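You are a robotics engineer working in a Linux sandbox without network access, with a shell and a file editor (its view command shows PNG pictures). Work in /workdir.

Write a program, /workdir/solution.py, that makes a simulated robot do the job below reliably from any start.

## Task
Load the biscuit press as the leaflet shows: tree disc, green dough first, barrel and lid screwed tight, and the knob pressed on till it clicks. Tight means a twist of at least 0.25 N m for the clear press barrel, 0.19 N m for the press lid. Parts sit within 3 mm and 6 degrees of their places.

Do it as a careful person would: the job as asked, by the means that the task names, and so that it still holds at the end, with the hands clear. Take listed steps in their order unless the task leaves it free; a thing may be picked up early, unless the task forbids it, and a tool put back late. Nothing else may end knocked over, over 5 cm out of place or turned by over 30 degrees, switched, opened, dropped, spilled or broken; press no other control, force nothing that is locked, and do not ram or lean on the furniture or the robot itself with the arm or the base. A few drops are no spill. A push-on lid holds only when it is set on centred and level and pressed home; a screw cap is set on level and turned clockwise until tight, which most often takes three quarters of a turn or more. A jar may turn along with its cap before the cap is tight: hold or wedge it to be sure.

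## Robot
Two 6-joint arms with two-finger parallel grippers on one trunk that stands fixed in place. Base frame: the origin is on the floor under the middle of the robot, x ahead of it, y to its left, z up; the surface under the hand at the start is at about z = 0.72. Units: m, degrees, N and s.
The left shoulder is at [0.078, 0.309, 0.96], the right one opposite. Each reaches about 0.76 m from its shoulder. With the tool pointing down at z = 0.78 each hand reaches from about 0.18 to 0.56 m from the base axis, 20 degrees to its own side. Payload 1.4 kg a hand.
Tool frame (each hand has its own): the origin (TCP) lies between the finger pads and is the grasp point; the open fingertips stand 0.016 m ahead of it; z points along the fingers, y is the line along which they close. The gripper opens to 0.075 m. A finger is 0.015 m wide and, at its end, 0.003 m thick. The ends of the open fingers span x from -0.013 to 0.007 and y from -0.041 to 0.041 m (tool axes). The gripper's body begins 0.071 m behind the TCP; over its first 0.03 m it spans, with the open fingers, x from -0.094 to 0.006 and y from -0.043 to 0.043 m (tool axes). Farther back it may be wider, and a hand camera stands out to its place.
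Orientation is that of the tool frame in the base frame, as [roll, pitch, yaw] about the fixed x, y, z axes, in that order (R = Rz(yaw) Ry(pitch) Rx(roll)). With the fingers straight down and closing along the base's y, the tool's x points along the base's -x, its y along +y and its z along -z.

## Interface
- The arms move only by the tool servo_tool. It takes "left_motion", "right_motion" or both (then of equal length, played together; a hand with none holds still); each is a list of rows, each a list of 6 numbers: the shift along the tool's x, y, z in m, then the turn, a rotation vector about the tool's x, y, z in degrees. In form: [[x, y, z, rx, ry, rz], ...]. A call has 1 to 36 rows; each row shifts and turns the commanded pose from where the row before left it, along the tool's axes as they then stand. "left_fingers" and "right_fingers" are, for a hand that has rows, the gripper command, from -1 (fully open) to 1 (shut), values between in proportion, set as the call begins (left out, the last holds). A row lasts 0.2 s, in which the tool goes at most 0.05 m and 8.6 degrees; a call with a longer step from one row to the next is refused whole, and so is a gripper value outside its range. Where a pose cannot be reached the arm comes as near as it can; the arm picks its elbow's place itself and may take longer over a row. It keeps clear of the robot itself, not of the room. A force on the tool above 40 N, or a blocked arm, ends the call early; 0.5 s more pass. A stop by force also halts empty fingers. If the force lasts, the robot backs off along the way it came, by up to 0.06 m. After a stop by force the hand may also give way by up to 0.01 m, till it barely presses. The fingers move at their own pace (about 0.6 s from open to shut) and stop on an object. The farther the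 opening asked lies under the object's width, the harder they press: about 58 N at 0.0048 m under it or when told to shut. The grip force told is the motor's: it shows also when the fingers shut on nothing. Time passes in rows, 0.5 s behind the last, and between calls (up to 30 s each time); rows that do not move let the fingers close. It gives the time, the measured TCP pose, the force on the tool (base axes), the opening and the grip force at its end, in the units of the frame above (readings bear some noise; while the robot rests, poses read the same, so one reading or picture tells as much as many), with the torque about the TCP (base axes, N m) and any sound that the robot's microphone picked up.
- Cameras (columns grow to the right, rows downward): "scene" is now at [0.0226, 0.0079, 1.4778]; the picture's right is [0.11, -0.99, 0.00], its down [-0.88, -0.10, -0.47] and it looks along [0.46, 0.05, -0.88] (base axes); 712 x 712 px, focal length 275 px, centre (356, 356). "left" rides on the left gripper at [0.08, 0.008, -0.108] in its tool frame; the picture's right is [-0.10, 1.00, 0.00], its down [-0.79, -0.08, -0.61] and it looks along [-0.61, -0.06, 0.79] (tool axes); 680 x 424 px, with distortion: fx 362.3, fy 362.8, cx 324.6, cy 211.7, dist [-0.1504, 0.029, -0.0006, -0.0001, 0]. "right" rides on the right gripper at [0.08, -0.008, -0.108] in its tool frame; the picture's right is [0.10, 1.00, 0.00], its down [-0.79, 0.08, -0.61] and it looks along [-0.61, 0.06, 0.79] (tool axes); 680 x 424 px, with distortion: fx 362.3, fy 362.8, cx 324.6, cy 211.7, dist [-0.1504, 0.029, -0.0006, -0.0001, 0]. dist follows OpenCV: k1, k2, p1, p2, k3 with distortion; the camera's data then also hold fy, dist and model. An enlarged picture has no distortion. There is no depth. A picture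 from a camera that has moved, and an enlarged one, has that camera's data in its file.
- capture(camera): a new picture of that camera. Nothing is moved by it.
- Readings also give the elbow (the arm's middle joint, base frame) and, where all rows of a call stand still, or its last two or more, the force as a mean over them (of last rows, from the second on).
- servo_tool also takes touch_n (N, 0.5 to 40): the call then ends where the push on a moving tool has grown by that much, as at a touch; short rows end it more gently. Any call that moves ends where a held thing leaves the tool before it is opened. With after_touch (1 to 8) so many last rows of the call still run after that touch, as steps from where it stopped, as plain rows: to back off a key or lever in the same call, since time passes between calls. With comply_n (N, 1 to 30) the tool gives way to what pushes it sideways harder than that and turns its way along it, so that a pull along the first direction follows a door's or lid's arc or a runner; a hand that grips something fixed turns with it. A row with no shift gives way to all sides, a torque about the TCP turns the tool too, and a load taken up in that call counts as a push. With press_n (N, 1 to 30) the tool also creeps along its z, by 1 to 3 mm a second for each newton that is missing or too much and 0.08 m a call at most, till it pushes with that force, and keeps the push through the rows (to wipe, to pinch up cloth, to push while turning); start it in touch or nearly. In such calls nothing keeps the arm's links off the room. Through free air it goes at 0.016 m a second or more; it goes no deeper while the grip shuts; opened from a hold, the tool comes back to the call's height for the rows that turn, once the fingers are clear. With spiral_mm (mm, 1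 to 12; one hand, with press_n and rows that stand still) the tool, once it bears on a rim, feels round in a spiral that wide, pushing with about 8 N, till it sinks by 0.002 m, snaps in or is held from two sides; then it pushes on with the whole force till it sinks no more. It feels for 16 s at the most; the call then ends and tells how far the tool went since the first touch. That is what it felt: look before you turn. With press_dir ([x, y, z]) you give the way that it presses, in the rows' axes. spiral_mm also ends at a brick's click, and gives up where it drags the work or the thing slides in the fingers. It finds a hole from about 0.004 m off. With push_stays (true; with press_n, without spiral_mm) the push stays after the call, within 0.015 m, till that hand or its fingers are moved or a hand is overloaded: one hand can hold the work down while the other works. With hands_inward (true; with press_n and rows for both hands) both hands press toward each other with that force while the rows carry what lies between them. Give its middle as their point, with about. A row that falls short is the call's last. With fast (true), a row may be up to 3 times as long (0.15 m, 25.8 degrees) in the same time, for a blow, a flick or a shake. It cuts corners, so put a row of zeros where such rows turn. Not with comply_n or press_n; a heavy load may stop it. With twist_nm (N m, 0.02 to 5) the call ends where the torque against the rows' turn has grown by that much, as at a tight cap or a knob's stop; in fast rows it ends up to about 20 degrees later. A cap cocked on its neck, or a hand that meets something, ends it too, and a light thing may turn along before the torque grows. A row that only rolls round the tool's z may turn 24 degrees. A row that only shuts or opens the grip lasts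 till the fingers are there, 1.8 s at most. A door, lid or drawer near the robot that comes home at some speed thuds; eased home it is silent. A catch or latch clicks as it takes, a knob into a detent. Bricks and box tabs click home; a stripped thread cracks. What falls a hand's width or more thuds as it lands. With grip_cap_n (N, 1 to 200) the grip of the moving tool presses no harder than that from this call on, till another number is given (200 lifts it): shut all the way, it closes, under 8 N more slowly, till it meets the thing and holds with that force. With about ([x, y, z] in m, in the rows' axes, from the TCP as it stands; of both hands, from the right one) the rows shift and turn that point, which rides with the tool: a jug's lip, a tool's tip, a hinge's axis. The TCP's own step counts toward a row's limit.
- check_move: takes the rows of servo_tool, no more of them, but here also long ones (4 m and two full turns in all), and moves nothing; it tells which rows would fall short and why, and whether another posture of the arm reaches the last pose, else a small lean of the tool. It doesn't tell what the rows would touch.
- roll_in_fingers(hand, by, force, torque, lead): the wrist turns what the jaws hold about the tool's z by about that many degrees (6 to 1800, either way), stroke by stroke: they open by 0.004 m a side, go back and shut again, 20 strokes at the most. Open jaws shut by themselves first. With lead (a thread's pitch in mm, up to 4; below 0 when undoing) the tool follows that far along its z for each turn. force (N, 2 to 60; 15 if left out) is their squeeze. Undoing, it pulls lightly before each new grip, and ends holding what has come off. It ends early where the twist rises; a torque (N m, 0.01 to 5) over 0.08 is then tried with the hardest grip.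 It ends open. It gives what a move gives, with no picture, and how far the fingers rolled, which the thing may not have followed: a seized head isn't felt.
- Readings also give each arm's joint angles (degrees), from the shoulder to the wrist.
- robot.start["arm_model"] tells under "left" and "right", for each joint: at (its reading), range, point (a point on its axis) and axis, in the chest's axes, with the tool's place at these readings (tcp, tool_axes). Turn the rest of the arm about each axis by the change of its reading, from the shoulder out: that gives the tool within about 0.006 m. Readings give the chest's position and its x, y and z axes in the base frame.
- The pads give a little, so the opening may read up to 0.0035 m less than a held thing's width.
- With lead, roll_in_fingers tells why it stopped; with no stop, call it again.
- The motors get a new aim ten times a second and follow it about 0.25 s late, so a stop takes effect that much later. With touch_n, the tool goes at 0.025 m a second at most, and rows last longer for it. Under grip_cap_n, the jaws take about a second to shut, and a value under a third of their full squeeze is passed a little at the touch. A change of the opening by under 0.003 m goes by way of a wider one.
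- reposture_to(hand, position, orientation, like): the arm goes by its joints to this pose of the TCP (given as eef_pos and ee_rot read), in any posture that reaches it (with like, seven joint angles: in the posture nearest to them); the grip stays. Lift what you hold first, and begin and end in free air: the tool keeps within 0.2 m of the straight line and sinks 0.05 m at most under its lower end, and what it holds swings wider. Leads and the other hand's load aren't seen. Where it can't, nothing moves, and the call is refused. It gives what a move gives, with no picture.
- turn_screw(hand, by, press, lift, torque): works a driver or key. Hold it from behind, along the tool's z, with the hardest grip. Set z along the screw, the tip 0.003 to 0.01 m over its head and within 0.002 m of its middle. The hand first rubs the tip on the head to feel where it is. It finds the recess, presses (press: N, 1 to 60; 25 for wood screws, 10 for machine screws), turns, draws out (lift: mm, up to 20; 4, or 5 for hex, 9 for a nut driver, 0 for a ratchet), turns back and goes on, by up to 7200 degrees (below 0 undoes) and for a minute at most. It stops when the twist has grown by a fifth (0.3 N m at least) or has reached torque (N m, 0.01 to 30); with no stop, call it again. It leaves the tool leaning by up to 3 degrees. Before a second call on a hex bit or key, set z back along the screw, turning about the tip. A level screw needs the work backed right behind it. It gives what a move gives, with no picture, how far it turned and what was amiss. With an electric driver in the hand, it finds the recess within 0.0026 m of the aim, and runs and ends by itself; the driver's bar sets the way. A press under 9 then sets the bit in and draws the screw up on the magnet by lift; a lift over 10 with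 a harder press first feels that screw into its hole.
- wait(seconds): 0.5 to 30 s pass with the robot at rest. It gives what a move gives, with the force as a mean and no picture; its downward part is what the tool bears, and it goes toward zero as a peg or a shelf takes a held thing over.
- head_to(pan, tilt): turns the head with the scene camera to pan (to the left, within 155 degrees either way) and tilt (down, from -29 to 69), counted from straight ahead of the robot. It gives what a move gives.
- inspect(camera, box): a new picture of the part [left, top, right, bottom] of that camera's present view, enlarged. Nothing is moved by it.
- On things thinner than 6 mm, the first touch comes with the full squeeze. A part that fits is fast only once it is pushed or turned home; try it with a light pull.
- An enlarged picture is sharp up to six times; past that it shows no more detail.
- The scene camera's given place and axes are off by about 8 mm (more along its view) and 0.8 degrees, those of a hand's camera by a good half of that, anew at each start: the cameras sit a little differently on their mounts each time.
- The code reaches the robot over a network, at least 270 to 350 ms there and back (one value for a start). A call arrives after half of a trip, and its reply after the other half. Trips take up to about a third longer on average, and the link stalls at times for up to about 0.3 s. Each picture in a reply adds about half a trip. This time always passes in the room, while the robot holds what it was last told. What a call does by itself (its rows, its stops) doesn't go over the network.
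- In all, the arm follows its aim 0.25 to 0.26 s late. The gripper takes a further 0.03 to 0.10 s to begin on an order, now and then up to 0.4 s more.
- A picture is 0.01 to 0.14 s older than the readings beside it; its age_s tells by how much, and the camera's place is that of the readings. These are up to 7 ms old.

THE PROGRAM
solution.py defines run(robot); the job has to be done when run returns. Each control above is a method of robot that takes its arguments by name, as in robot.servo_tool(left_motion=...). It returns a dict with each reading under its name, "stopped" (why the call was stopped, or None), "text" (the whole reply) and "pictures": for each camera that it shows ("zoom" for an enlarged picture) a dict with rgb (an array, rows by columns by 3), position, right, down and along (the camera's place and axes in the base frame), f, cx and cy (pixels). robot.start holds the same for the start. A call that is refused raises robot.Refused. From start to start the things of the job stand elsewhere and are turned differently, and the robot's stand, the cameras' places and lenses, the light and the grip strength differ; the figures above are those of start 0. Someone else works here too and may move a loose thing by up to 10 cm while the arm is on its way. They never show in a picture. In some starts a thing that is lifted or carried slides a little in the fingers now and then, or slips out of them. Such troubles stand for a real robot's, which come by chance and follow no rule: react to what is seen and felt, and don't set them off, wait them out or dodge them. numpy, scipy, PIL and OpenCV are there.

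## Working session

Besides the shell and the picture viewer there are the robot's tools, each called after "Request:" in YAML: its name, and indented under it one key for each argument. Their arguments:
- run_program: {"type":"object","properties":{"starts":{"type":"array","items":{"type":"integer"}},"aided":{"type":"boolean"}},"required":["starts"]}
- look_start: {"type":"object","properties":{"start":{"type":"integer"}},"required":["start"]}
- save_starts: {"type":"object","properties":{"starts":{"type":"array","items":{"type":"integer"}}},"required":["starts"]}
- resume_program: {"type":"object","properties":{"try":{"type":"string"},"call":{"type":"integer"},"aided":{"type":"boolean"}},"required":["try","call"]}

Start 0 reads:
time_s: 0.0
left_eef_pos: [0.361, 0.4732, 0.9418]
left_ee_rot: [179.0, 0.4, -179.8]
left_force: [-0.1, -0.2, -0.4]
left_wrist_torque: [0.03, 0.0, -0.01]
left_gripper_width: 0.075
left_grasp_force: 0.1
left_joint angles: [-26.4, 24.8, 0.0, 82.9, 71.5, 90.7, -26.2]
left_elbow: [0.1771, 0.358, 1.2]
right_eef_pos: [0.3131, -0.2393, 1.0285]
right_ee_rot: [179.5, 0.0, -179.9]
right_force: [-0.3, 1.1, -0.7]
right_wrist_torque: [0.02, -0.02, 0.02]
right_gripper_width: 0.075
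right_grasp_force: 0.0
right_joint angles: [11.3, 7.6, 0.0, 85.4, 86.8, 89.5, 11.2]
right_elbow: [0.1139, -0.2889, 1.222]
chest position: [0.0001, -0.0001, 0.9598]
chest axes: [[1.0, 0.0, 0.0], [0.0, 1.0, 0.0], [0.0, 0.0, 1.0]]
head pan, tilt: [6.5, 62.1]
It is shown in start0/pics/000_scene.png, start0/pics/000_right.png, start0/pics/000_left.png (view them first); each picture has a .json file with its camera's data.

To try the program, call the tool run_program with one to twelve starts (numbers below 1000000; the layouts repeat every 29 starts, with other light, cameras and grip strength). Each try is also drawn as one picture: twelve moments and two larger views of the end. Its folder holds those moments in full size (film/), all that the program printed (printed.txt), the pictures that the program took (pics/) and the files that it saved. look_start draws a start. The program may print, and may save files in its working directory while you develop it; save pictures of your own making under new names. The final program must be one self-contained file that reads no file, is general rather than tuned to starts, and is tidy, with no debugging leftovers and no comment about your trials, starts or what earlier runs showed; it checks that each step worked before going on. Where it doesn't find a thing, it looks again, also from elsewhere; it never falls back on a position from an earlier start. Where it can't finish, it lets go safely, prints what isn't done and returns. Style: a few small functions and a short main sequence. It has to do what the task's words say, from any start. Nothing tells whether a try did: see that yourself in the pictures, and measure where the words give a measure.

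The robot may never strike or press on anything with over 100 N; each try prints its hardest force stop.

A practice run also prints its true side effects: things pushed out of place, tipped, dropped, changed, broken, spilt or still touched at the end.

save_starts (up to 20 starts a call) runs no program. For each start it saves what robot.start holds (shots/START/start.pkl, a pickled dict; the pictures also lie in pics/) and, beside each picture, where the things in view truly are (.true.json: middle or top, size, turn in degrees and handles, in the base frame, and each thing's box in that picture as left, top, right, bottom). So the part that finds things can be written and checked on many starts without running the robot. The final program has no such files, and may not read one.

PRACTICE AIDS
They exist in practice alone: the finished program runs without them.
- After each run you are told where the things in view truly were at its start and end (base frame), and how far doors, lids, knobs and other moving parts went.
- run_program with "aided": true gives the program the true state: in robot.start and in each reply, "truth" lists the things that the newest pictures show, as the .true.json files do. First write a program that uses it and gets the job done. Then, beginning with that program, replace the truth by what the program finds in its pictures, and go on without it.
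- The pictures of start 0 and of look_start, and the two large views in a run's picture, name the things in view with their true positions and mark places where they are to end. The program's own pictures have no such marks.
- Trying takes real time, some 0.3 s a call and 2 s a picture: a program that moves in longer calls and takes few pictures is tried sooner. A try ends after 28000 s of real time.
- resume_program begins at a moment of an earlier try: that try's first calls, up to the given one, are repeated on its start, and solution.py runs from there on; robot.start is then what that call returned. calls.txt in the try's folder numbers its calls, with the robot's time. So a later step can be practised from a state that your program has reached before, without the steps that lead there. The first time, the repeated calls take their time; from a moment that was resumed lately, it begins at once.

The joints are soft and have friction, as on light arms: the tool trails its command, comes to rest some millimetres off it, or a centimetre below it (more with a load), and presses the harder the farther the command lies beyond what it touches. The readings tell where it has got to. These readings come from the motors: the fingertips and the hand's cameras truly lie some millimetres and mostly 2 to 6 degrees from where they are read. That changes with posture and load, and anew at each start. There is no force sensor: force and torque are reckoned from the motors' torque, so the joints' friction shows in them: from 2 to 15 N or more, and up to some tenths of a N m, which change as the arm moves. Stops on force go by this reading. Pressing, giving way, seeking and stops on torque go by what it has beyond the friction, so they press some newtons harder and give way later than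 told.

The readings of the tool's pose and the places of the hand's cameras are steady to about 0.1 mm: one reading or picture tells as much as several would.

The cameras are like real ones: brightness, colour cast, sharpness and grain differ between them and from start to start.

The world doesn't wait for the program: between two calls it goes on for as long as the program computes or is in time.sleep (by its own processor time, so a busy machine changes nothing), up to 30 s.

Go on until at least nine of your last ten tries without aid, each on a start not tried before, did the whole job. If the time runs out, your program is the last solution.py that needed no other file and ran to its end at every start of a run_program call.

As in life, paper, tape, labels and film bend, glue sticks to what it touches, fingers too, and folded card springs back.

```bash
cd /workdir; ls -laR . | head -50; cat start0/pics/*.json; nproc; free -g; python3 -c "import cv2, scipy, numpy; print(cv2.__version__, scipy.__version__, numpy.__version__)"; pip list 2>/dev/null
```

```text
.:
total 16
drwxr-xr-x  4 agent agent 4096 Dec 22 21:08 .
drwxr-xr-x 22 root  root  4096 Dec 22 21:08 ..
drwxr-xr-x  2 agent agent 4096 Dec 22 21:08 pics
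drwxr-xr-x  3 agent agent 4096 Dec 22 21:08 start0

./pics:
total 8
drwxr-xr-x 2 agent agent 4096 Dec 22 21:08 .
drwxr-xr-x 4 agent agent 4096 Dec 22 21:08 ..

./start0:
total 12
drwxr-xr-x 3 agent agent 4096 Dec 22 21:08 .
drwxr-xr-x 4 agent agent 4096 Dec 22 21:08 ..
drwxr-xr-x 2 agent agent 4096 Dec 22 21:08 pics

./start0/pics:
total 1312
drwxr-xr-x 2 agent agent   4096 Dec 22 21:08 .
drwxr-xr-x 3 agent agent   4096 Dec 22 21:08 ..
-rw-r--r-- 1 agent agent    276 Jan  1  1970 000_left.json
-rw-r--r-- 1 agent agent 350208 Jan  1  1970 000_left.png
-rw-r--r-- 1 agent agent    277 Jan  1  1970 000_right.json
-rw-r--r-- 1 agent agent 346574 Jan  1  1970 000_right.png
-rw-r--r-- 1 agent agent    196 Jan  1  1970 000_scene.json
-rw-r--r-- 1 agent agent 620562 Jan  1  1970 000_scene.png
{"position": [0.2808, 0.4787, 1.0499], "right": [0.0946, 0.9953, 0.0182], "down": [0.7815, -0.0856, 0.618], "along": [0.6166, -0.0442, -0.786], "f": 362.3, "cx": 324.6, "cy": 211.7, "fy": 362.8, "dist": [-0.1504, 0.029, -0.0006, -0.0001, 0], "model": "radial", "age_s": 0.028}{"position": [0.2315, -0.2484, 1.1354], "right": [-0.0988, 0.9951, 0.0089], "down": [0.7855, 0.0726, 0.6147], "along": [0.611, 0.0677, -0.7887], "f": 362.3, "cx": 324.6, "cy": 211.7, "fy": 362.8, "dist": [-0.1504, 0.029, -0.0006, -0.0001, 0], "model": "radial", "age_s": 0.041}{"position": [0.0226, 0.0079, 1.4778], "right": [0.114, -0.9935, 0.0], "down": [-0.8783, -0.1008, -0.4674], "along": [0.4643, 0.0533, -0.8841], "f": 274.9, "cx": 356.0, "cy": 356.0, "age_s": 0.03}2
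               total        used        free      shared  buff/cache   available
Mem:               3           0           3           0           0           3
Swap:              0           0           0
4.12.0 1.16.1 2.3.5
```

View /workdir/start0/pics/000_scene.png

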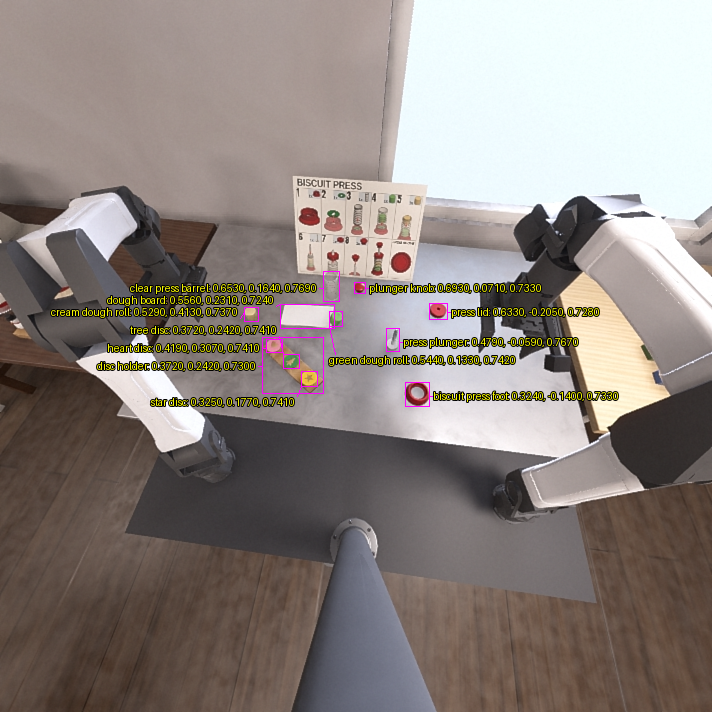

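View /workdir/start0/pics/000_right.png

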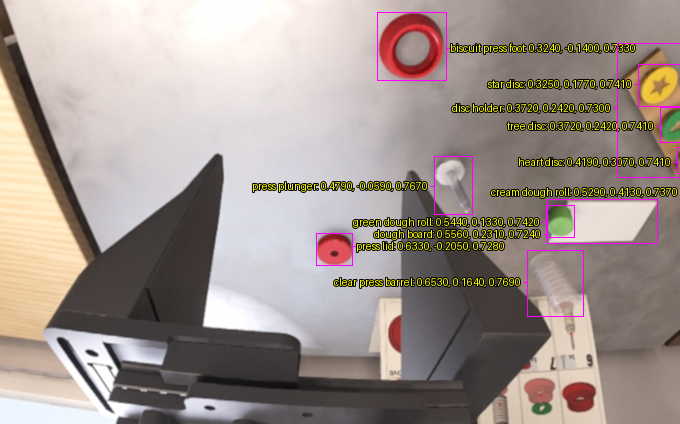

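View /workdir/start0/pics/000_left.png

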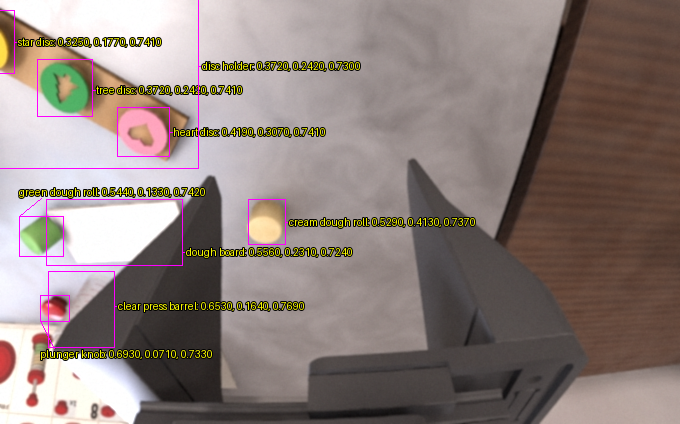

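Request:
save_starts:
  starts: [0,1,2,3,4,5,6,7,8,9,10,11,12,13,14,15,16,17,18]

```text
shots/0: start.pkl, pics/000_scene.true.json, pics/000_right.true.json, pics/000_left.true.json
shots/1: start.pkl, pics/000_scene.true.json, pics/000_right.true.json, pics/000_left.true.json
shots/2: start.pkl, pics/000_scene.true.json, pics/000_right.true.json, pics/000_left.true.json
shots/3: start.pkl, pics/000_scene.true.json, pics/000_right.true.json, pics/000_left.true.json
shots/4: start.pkl, pics/000_scene.true.json, pics/000_right.true.json, pics/000_left.true.json
shots/5: start.pkl, pics/000_scene.true.json, pics/000_right.true.json, pics/000_left.true.json
shots/6: start.pkl, pics/000_scene.true.json, pics/000_right.true.json, pics/000_left.true.json
shots/7: start.pkl, pics/000_scene.true.json, pics/000_right.true.json, pics/000_left.true.json
shots/8: start.pkl, pics/000_scene.true.json, pics/000_right.true.json, pics/000_left.true.json
shots/9: start.pkl, pics/000_scene.true.json, pics/000_right.true.json, pics/000_left.true.json
shots/10: start.pkl, pics/000_scene.true.json, pics/000_right.true.json, pics/000_left.true.json
shots/11: start.pkl, pics/000_scene.true.json, pics/000_right.true.json, pics/000_left.true.json
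shots/12: start.pkl, pics/000_scene.true.json, pics/000_right.true.json, pics/000_left.true.json
shots/13: start.pkl, pics/000_scene.true.json, pics/000_right.true.json, pics/000_left.true.json
shots/14: start.pkl, pics/000_scene.true.json, pics/000_right.true.json, pics/000_left.true.json
shots/15: start.pkl, pics/000_scene.true.json, pics/000_right.true.json, pics/000_left.true.json
shots/16: start.pkl, pics/000_scene.true.json, pics/000_right.true.json, pics/000_left.true.json
shots/17: start.pkl, pics/000_scene.true.json, pics/000_right.true.json, pics/000_left.true.json
shots/18: start.pkl, pics/000_scene.true.json, pics/000_right.true.json, pics/000_left.true.json
```

```bash
cd /workdir; cat > solution.py <<'E'
import numpy as np
from PIL import Image
def run(robot):
    print(robot.start.keys())
    print(robot.start['text'])
    print(robot.start['arm_model'])
    print(robot.start.get('truth'))
    for i,b in enumerate([[285,170,435,290],[290,175,365,235],[355,175,430,235],[290,225,365,285],[355,225,430,285],[240,260,460,420],[380,290,460,410],[255,330,330,400],[315,260,375,330]]):
        r=robot.inspect(camera='scene',box=b)
        print(r['text'], {k:v for k,v in r['pictures']['zoom'].items() if k!='rgb'}, r['pictures']['zoom']['rgb'].shape)
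    r=robot.servo_tool(left_motion=[[0,0,0,0,0,0]])
    print(r.keys(), r['text'], r['pictures'].keys())
    print(dir(robot))
E
```

```text
(no output)
```

Request:
run_program:
  starts: [0]
  aided: true

```text
start 0: the program ran to its end; ended at 6 s after 10 calls; force stops 0; side effects: none; picture: runs/002_start0/film.png
truly, at the start (base frame, m): biscuit press foot middle [0.324, -0.14, 0.733], turned 167.0 degrees; tree disc middle [0.372, 0.242, 0.741], turned -126.0 degrees; green dough roll middle [0.544, 0.133, 0.742], turned -103.0 degrees; cream dough roll middle [0.529, 0.413, 0.737], turned -5.0 degrees; press plunger middle [0.479, -0.059, 0.767], turned 107.0 degrees; clear press barrel middle [0.653, 0.164, 0.769], turned -2.0 degrees; press lid middle [0.633, -0.205, 0.728], turned -23.0 degrees; plunger knob middle [0.693, 0.071, 0.733], turned 35.0 degrees; heart disc middle [0.419, 0.307, 0.741], turned -126.0 degrees; disc holder middle [0.372, 0.242, 0.73], turned -36.0 degrees; star disc middle [0.325, 0.177, 0.741], turned -126.0 degrees; dough board middle [0.556, 0.231, 0.724], turned 3.0 degrees
truly, at the end (base frame, m): biscuit press foot middle [0.324, -0.14, 0.733], turned 167.0 degrees; tree disc middle [0.372, 0.242, 0.741], turned -126.0 degrees; green dough roll middle [0.544, 0.133, 0.742], turned -103.0 degrees; cream dough roll middle [0.529, 0.413, 0.737], turned -5.0 degrees; press plunger middle [0.479, -0.059, 0.767], turned 107.0 degrees; clear press barrel middle [0.653, 0.164, 0.769], turned -2.0 degrees; press lid middle [0.633, -0.205, 0.728], turned -23.0 degrees; plunger knob middle [0.693, 0.071, 0.733], turned 35.0 degrees; heart disc middle [0.419, 0.307, 0.741], turned -126.0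 degrees; disc holder middle [0.372, 0.242, 0.73], turned -36.0 degrees; star disc middle [0.325, 0.177, 0.741], turned -126.0 degrees; dough board middle [0.556, 0.231, 0.724], turned 3.0 degrees
.8841]), 'f': 1631.1, 'cx': -23.7, 'cy': 391.6, 'age_s': 0.031} (712, 712, 3)
9.49 times; it has an f, cx and cy of its own {'position': array([0.0226, 0.0079, 1.4778]), 'right': array([ 0.114 , -0.9935,  0.    ]), 'down': array([-0.8783, -0.1008, -0.4674]), 'along': array([ 0.4643,  0.0533, -0.8841]), 'f': 2609.8, 'cx': 958.8, 'cy': 270.6, 'age_s': 0.047} (712, 712, 3)
10.17 times; it has an f, cx and cy of its own {'position': array([0.0226, 0.0079, 1.4778]), 'right': array([ 0.114 , -0.9935,  0.    ]), 'down': array([-0.8783, -0.1008, -0.4674]), 'along': array([ 0.4643,  0.0533, -0.8841]), 'f': 2796.2, 'cx': 467.9, 'cy': 976.5, 'age_s': 0.03} (712, 712, 3)
dict_keys(['stopped', 'text', 'time_s', 'left_eef_pos', 'left_ee_rot', 'left_force', 'left_mean force', 'left_wrist_torque', 'left_gripper_width', 'left_grasp_force', 'left_joint angles', 'left_elbow', 'right_eef_pos', 'right_ee_rot', 'right_force', 'right_mean force', 'right_wrist_torque', 'right_gripper_width', 'right_grasp_force', 'right_joint angles', 'right_elbow', "left joints allow a turn about the tool's z of", 'chest position', 'chest axes', 'head pan, tilt', 'truth', 'pictures']) time_s: 5.8
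left_eef_pos: [0.3611, 0.4732, 0.9418]
left_ee_rot: [179.0, 0.5, -179.8]
left_force: [0.4, -0.6, 0.4]
left_mean force: [0.24, -0.28, -0.06]
left_wrist_torque: [-0.01, 0.01, 0.0]
left_gripper_width: 0.075
left_grasp_force: 0.1
left_joint angles: [-26.3, 24.8, 0.0, 82.9, 71.5, 90.7, -26.2]
left_elbow: [0.1771, 0.358, 1.2]
right_eef_pos: [0.3131, -0.2394, 1.0285]
right_ee_rot: [179.5, 0.1, -179.9]
right_force: [0.0, -0.3, -0.1]
right_mean force: [0.26, 0.38, 0.12]
right_wrist_torque: [-0.02, -0.01, -0.02]
right_gripper_width: 0.075
right_grasp_force: 0.0
right_joint angles: [11.3, 7.6, 0.0, 85.4, 86.8, 89.5, 11.2]
right_elbow: [0.1139, -0.2889, 1.222]
left joints allow a turn about the tool's z of: [90.0, -150.0]
chest position: [0.0001, -0.0001, 0.9598]
chest axes: [[1.0, 0.0, 0.0], [0.0, 1.0, 0.0], [0.0, 0.0, 1.0]]
head pan, tilt: [6.5, 62.1] dict_keys([])
['Refused', '__class__', '__delattr__', '__dict__', '__dir__', '__doc__', '__eq__', '__firstlineno__', '__format__', '__ge__', '__getattr__', '__getattribute__', '__getstate__', '__gt__', '__hash__', '__init__', '__init_subclass__', '__le__', '__lt__', '__module__', '__ne__', '__new__', '__reduce__', '__reduce_ex__', '__repr__', '__setattr__', '__sizeof__', '__static_attributes__', '__str__', '__subclasshook__', '__weakref__', '_answer', '_n', 'start']
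```

```bash
cd /workdir; ls -R runs/002_start0; head -c 9000 runs/002_start0/printed.txt; cat shots/0/pics/000_scene.true.json
```

```text
runs/002_start0:
calls.txt
film
film.png
pics
printed.txt
solution.py

runs/002_start0/film:
00_0s.png
01_0s.png
02_0s.png
03_6s.png
04_6s.png
05_6s.png
06_6s.png
07_6s.png
08_6s.png
09_6s.png
10_6s.png
11_6s.png

runs/002_start0/pics:
000_left.json
000_left.png
000_right.json
000_right.png
000_scene.json
000_scene.png
001_zoom.json
001_zoom.png
002_zoom.json
002_zoom.png
003_zoom.json
003_zoom.png
004_zoom.json
004_zoom.png
005_zoom.json
005_zoom.png
006_zoom.json
006_zoom.png
007_zoom.json
007_zoom.png
008_zoom.json
008_zoom.png
009_zoom.json
009_zoom.png
dict_keys(['stopped', 'text', 'time_s', 'left_eef_pos', 'left_ee_rot', 'left_force', 'left_wrist_torque', 'left_gripper_width', 'left_grasp_force', 'left_joint angles', 'left_elbow', 'right_eef_pos', 'right_ee_rot', 'right_force', 'right_wrist_torque', 'right_gripper_width', 'right_grasp_force', 'right_joint angles', 'right_elbow', 'chest position', 'chest axes', 'head pan, tilt', 'truth', 'pictures', 'arm_model'])
time_s: 0.0
left_eef_pos: [0.361, 0.4732, 0.9418]
left_ee_rot: [179.0, 0.4, -179.8]
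left_force: [-0.1, -0.2, -0.4]
left_wrist_torque: [0.03, 0.0, -0.01]
left_gripper_width: 0.075
left_grasp_force: 0.1
left_joint angles: [-26.4, 24.8, 0.0, 82.9, 71.5, 90.7, -26.2]
left_elbow: [0.1771, 0.358, 1.2]
right_eef_pos: [0.3131, -0.2393, 1.0285]
right_ee_rot: [179.5, 0.0, -179.9]
right_force: [-0.3, 1.1, -0.7]
right_wrist_torque: [0.02, -0.02, 0.02]
right_gripper_width: 0.075
right_grasp_force: 0.0
right_joint angles: [11.3, 7.6, 0.0, 85.4, 86.8, 89.5, 11.2]
right_elbow: [0.1139, -0.2889, 1.222]
chest position: [0.0001, -0.0001, 0.9598]
chest axes: [[1.0, 0.0, 0.0], [0.0, 1.0, 0.0], [0.0, 0.0, 1.0]]
head pan, tilt: [6.5, 62.1]
{'left': {'at': [-26.36, 24.78, 0.0, 82.86, 71.52, 90.7, -26.16], 'range': [[-148.0, 173.0], [-88.0, 118.0], [0.0, 0.0], [2.0, 175.0], [-88.0, 88.0], [2.0, 178.0], [-118.0, 118.0]], 'point': [[0.06, 0.3, -0.0409], [0.0779, 0.3089, 0.0], [0.0779, 0.3089, 0.0], [0.1771, 0.358, 0.2397], [0.4026, 0.4697, 0.2226], [0.4389, 0.4878, 0.1492], [0.4038, 0.4709, 0.1133]], 'axis': [[0.0, 0.0, -1.0], [-0.444, 0.896, 0.0], [0.0, 0.0, 0.0], [-0.444, 0.896, 0.0], [-0.444, 0.896, 0.0], [0.8959, 0.4439, 0.0147], [-0.0077, -0.0176, 0.9998]], 'slides': [False, False, False, False, False, False, False], 'tcp': [0.3608, 0.473, -0.018], 'tool_axes': [[-1.0, -0.0035, -0.0078], [-0.0036, 0.9998, 0.0175], [0.0077, 0.0176, -0.9998]]}, 'right': {'at': [11.29, 7.58, 0.0, 85.43, 86.85, 89.5, 11.17], 'range': [[-148.0, 173.0], [-88.0, 118.0], [0.0, 0.0], [2.0, 175.0], [-88.0, 88.0], [2.0, 178.0], [-118.0, 118.0]], 'point': [[0.06, -0.3, -0.0409], [0.0796, -0.2961, 0.0], [0.0796, -0.2961, 0.0], [0.1137, -0.2892, 0.2617], [0.3568, -0.2407, 0.3088], [0.3957, -0.233, 0.2349], [0.357, -0.2404, 0.1995]], 'axis': [[0.0, 0.0, 1.0], [-0.1958, 0.9806, 0.0], [0.0, 0.0, 0.0], [-0.1958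, 0.9806, 0.0], [-0.1958, 0.9806, 0.0], [-0.9806, -0.1958, -0.0025], [0.0008, 0.009, -1.0]], 'slides': [False, False, False, False, False, False, False], 'tcp': [0.3131, -0.2393, 0.0684], 'tool_axes': [[-1.0, -0.0021, -0.0008], [-0.0021, 1.0, 0.009], [0.0008, 0.009, -1.0]]}}
[{'name': 'biscuit press foot', 'centre': [0.324, -0.14, 0.733], 'size': [0.072, 0.072, 0.026], 'yaw': 167.0, 'tilt': 0, 'foot_top_z': [0.72, 0.746]}, {'name': 'tree disc', 'centre': [0.372, 0.242, 0.741], 'size': [0.047, 0.047, 0.003], 'yaw': -126.0, 'tilt': 0, 'foot_top_z': [0.74, 0.743]}, {'name': 'green dough roll', 'centre': [0.544, 0.133, 0.742], 'size': [0.037, 0.037, 0.034], 'yaw': -103.0, 'tilt': 21, 'foot_top_z': [0.718, 0.766]}, {'name': 'cream dough roll', 'centre': [0.529, 0.413, 0.737], 'size': [0.037, 0.037, 0.034], 'yaw': -5.0, 'tilt': 0, 'foot_top_z': [0.72, 0.754]}, {'name': 'press plunger', 'centre': [0.479, -0.059, 0.767], 'size': [0.04, 0.04, 0.094], 'yaw': 107.0, 'tilt': 0, 'foot_top_z': [0.72, 0.814]}, {'name': 'clear press barrel', 'centre': [0.653, 0.164, 0.769], 'size': [0.048, 0.048, 0.098], 'yaw': -2.0, 'tilt': 0, 'foot_top_z': [0.72, 0.818]}, {'name': 'press lid', 'centre': [0.633, -0.205, 0.728], 'size': [0.056, 0.056, 0.017], 'yaw': -23.0, 'tilt': 0, 'foot_top_z': [0.72, 0.737]}, {'name': 'plunger knob', 'centre': [0.693, 0.071, 0.733], 'size': [0.038, 0.038, 0.026], 'yaw': 35.0, 'tilt': 0, 'foot_top_z': [0.72, 0.745]}, {'name': 'heart disc', 'centre': [0.419, 0.307, 0.741], 'size': [0.047, 0.047, 0.003], 'yaw': -126.0, 'tilt': 0, 'foot_top_z': [0.74, 0.743]}, {'name': 'disc holder', 'centre': [0.372, 0.242, 0.73], 'size': [0.055, 0.22, 0.02], 'yaw': -36.0, 'tilt': 0, 'foot_top_z': [0.72, 0.74]}, {'name': 'star disc', 'centre': [0.325, 0.177, 0.741], 'size': [0.047, 0.047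, 0.003], 'yaw': -126.0, 'tilt': 0, 'foot_top_z': [0.74, 0.743]}, {'name': 'dough board', 'centre': [0.556, 0.231, 0.724], 'size': [0.085, 0.17, 0.008], 'yaw': 3.0, 'tilt': 0, 'foot_top_z': [0.72, 0.728]}]
4.75 times; it has an f, cx and cy of its own {'position': array([0.0226, 0.0079, 1.4778]), 'right': array([ 0.114 , -0.9935,  0.    ]), 'down': array([-0.8783, -0.1008, -0.4674]), 'along': array([ 0.4643,  0.0533, -0.8841]), 'f': 1304.9, 'cx': 337.0, 'cy': 954.1, 'age_s': 0.04} (712, 712, 3)
9.49 times; it has an f, cx and cy of its own {'position': array([0.0226, 0.0079, 1.4778]), 'right': array([ 0.114 , -0.9935,  0.    ]), 'down': array([-0.8783, -0.1008, -0.4674]), 'along': array([ 0.4643,  0.0533, -0.8841]), 'f': 2609.8, 'cx': 626.6, 'cy': 1789.5, 'age_s': 0.046} (712, 712, 3)
9.49 times; it has an f, cx and cy of its own {'position': array([0.0226, 0.0079, 1.4778]), 'right': array([ 0.114 , -0.9935,  0.    ]), 'down': array([-0.8783, -0.1008, -0.4674]), 'along': array([ 0.4643,  0.0533, -0.8841]), 'f': 2609.8, 'cx': 9.5, 'cy': 1789.5, 'age_s': 0.029} (712, 712, 3)
9.49 times; it has an f, cx and cy of its own {'position': array([0.0226, 0.0079, 1.4778]), 'right': array([ 0.114 , -0.9935,  0.    ]), 'down': array([-0.8783, -0.1008, -0.4674]), 'along': array([ 0.4643,  0.0533, -0.8841]), 'f': 2609.8, 'cx': 626.6, 'cy': 1314.8, 'age_s': 0.035} (712, 712, 3)
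9.49 times; it has an f, cx and cy of its own {'position': array([0.0226, 0.0079, 1.4778]), 'right': array([ 0.114 , -0.9935,  0.    ]), 'down': array([-0.8783, -0.1008, -0.4674]), 'along': array([ 0.4643,  0.0533, -0.8841]), 'f': 2609.8, 'cx': 9.5, 'cy': 1314.8, 'age_s': 0.028} (712, 712, 3)
3.24 times; it has an f, cx and cy of its own {'position': array([0.0226, 0.0079, 1.4778]), 'right': array([ 0.114 , -0.9935,  0.    ]), 'down': array([-0.8783, -0.1008, -0.4674]), 'along': array([ 0.4643,  0.0533, -0.8841]), 'f': 889.7, 'cx': 375.4, 'cy': 407.8, 'age_s': 0.024} (712, 712, 3)
5.93 times; it has an f, cx and cy of its own {'position': array([0.0226, 0.0079, 1.4778]), 'right': array([ 0.114 , -0.9935,  0.    ]), 'down': array([-0.8783, -0.1008, -0.4674]), 'along': array([ 0.4643,  0.0533, -0.8841]), 'f': 1631.1, 'cx': -23.7, 'cy': 391.6, 'age_s': 0.031} (712, 712, 3)
9.49 times; it has an f, cx and cy of its own {'position': array([0.0226, 0.0079, 1.4778]), 'right': array([ 0.114 , -0.9935,  0.    ]), 'down': array([-0.8783, -0.1008, -0.4674]), 'along': array([ 0.4643,  0.0533, -0.8841]), 'f': 2609.8, 'cx': 958.8, 'cy': 270.6, 'age_s': 0.047} (712, 712, 3)
10.17 times; it has an f, cx and cy of its own {'position': array([0.0226, 0.0079, 1.4778]), 'right': array([ 0.114 , -0.9935,  0.    ]), 'down': array([-0.8783, -0.1008, -0.4674]), 'along': array([ 0.4643,  0.0533, -0.8841]), 'f': 2796.2, 'cx': 467.9, 'cy': 976.5, 'age_s': 0.03} (712, 712, 3)
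dict_keys(['stopped', 'text', 'time_s', 'left_eef_pos', 'left_ee_rot', 'left_force', 'left_mean force', 'left_wrist_torque', 'left_gripper_width', 'left_grasp_force', 'left_joint angles', 'left_elbow', 'right_eef_pos', 'right_ee_rot', 'right_force', 'right_mean force', 'right_wrist_torque', 'right_gripper_width', 'right_grasp_force', 'right_joint angles', 'right_elbow', "left joints allow a turn about the tool's z of", 'chest position', 'chest axes', 'head pan, tilt', 'truth', 'pictures']) time_s: 5.8
left_eef_pos: [0.3611, 0.4732, 0.9418]
left_ee_rot: [179.0, 0.5, -179.8]
left_force: [0.4, -0.6, 0.4]
left_mean force: [0.24, -0.28, -0.06]
left_wrist_torque: [-0.01, 0.01, 0.0]
left_gripper_width: 0.075
left_grasp_force: 0.1
left_joint angles: [-26.3, 24.8, 0.0, 82.9, 71.5, 90.7, -26.2]
left_elbow: [0.1771, 0.358, 1.2]
right_eef_pos: [0.3131, -0.2394, 1.0285]
right_ee_rot: [179.5, 0.1, -179.9]
right_force: [0.0, -0.3, -0.1]
right_mean force: [0.26, 0.38, 0.12]
right_wrist_torque: [-0.02, -0.01, -0.02]
right_gripper_width: 0.075
right_grasp_force: 0.0
right_joint angles: [11.3, 7.6, 0.0, 85.4, 86.8, 89.5, 11.2]
right_elbow: [0.1139, -0.2889, 1.222]
left joints allow a turn about the tool's z of: [90.0, -150.0]
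chest position: [0.0001, -0.0001, 0.9598]
chest axes: [[1.0, 0.0, 0.0], [0.0, 1.0, 0.0], [0.0, 0.0, 1.0]]
head pan, tilt: [6.5, 62.1] dict_keys([])
['Refused', '__class__', '__delattr__', '__dict__', '__dir__', '__doc__', '__eq__', '__firstlineno__', '__format__', '__ge__', '__getattr__', '__getattribute__', '__getstate__', '__gt__', '__hash__', '__init__', '__init_subclass__', '__le__', '__lt__', '__module__', '__ne__', '__new__', '__reduce__', '__reduce_ex__', '__repr__', '__setattr__', '__sizeof__', '__static_attributes__', '__str__', '__subclasshook__', '__weakref__', '_answer', '_n', 'start']
{"time_s": 0.0, "things": [{"name": "biscuit press foot", "centre": [0.324, -0.14, 0.733], "size": [0.072, 0.072, 0.026], "yaw": 167.0, "tilt": 0, "foot_top_z": [0.72, 0.746], "box": [405, 382, 429, 406]}, {"name": "tree disc", "centre": [0.372, 0.242, 0.741], "size": [0.047, 0.047, 0.003], "yaw": -126.0, "tilt": 0, "foot_top_z": [0.74, 0.743], "box": [283, 354, 299, 368]}, {"name": "green dough roll", "centre": [0.544, 0.133, 0.742], "size": [0.037, 0.037, 0.034], "yaw": -103.0, "tilt": 21, "foot_top_z": [0.718, 0.766], "box": [329, 311, 342, 326]}, {"name": "cream dough roll", "centre": [0.529, 0.413, 0.737], "size": [0.037, 0.037, 0.034], "yaw": -5.0, "tilt": 0, "foot_top_z": [0.72, 0.754], "box": [244, 307, 258, 321]}, {"name": "press plunger", "centre": [0.479, -0.059, 0.767], "size": [0.04, 0.04, 0.094], "yaw": 107.0, "tilt": 0, "foot_top_z": [0.72, 0.814], "box": [386, 328, 399, 351]}, {"name": "clear press barrel", "centre": [0.653, 0.164, 0.769], "size": [0.048, 0.048, 0.098], "yaw": -2.0, "tilt": 0, "foot_top_z": [0.72, 0.818], "box": [323, 271, 339, 301]}, {"name": "press lid", "centre": [0.633, -0.205, 0.728], "size": [0.056, 0.056, 0.017], "yaw": -23.0, "tilt": 0,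 "foot_top_z": [0.72, 0.737], "box": [429, 303, 447, 319]}, {"name": "plunger knob", "centre": [0.693, 0.071, 0.733], "size": [0.038, 0.038, 0.026], "yaw": 35.0, "tilt": 0, "foot_top_z": [0.72, 0.745], "box": [354, 282, 365, 293]}, {"name": "heart disc", "centre": [0.419, 0.307, 0.741], "size": [0.047, 0.047, 0.003], "yaw": -126.0, "tilt": 0, "foot_top_z": [0.74, 0.743], "box": [266, 339, 282, 352]}, {"name": "disc holder", "centre": [0.372, 0.242, 0.73], "size": [0.055, 0.22, 0.02], "yaw": -36.0, "tilt": 0, "foot_top_z": [0.72, 0.74], "box": [262, 337, 323, 393]}, {"name": "star disc", "centre": [0.325, 0.177, 0.741], "size": [0.047, 0.047, 0.003], "yaw": -126.0, "tilt": 0, "foot_top_z": [0.74, 0.743], "box": [301, 371, 317, 386]}, {"name": "dough board", "centre": [0.556, 0.231, 0.724], "size": [0.085, 0.17, 0.008], "yaw": 3.0, "tilt": 0, "foot_top_z": [0.72, 0.728], "box": [280, 304, 334, 328]}]}
```

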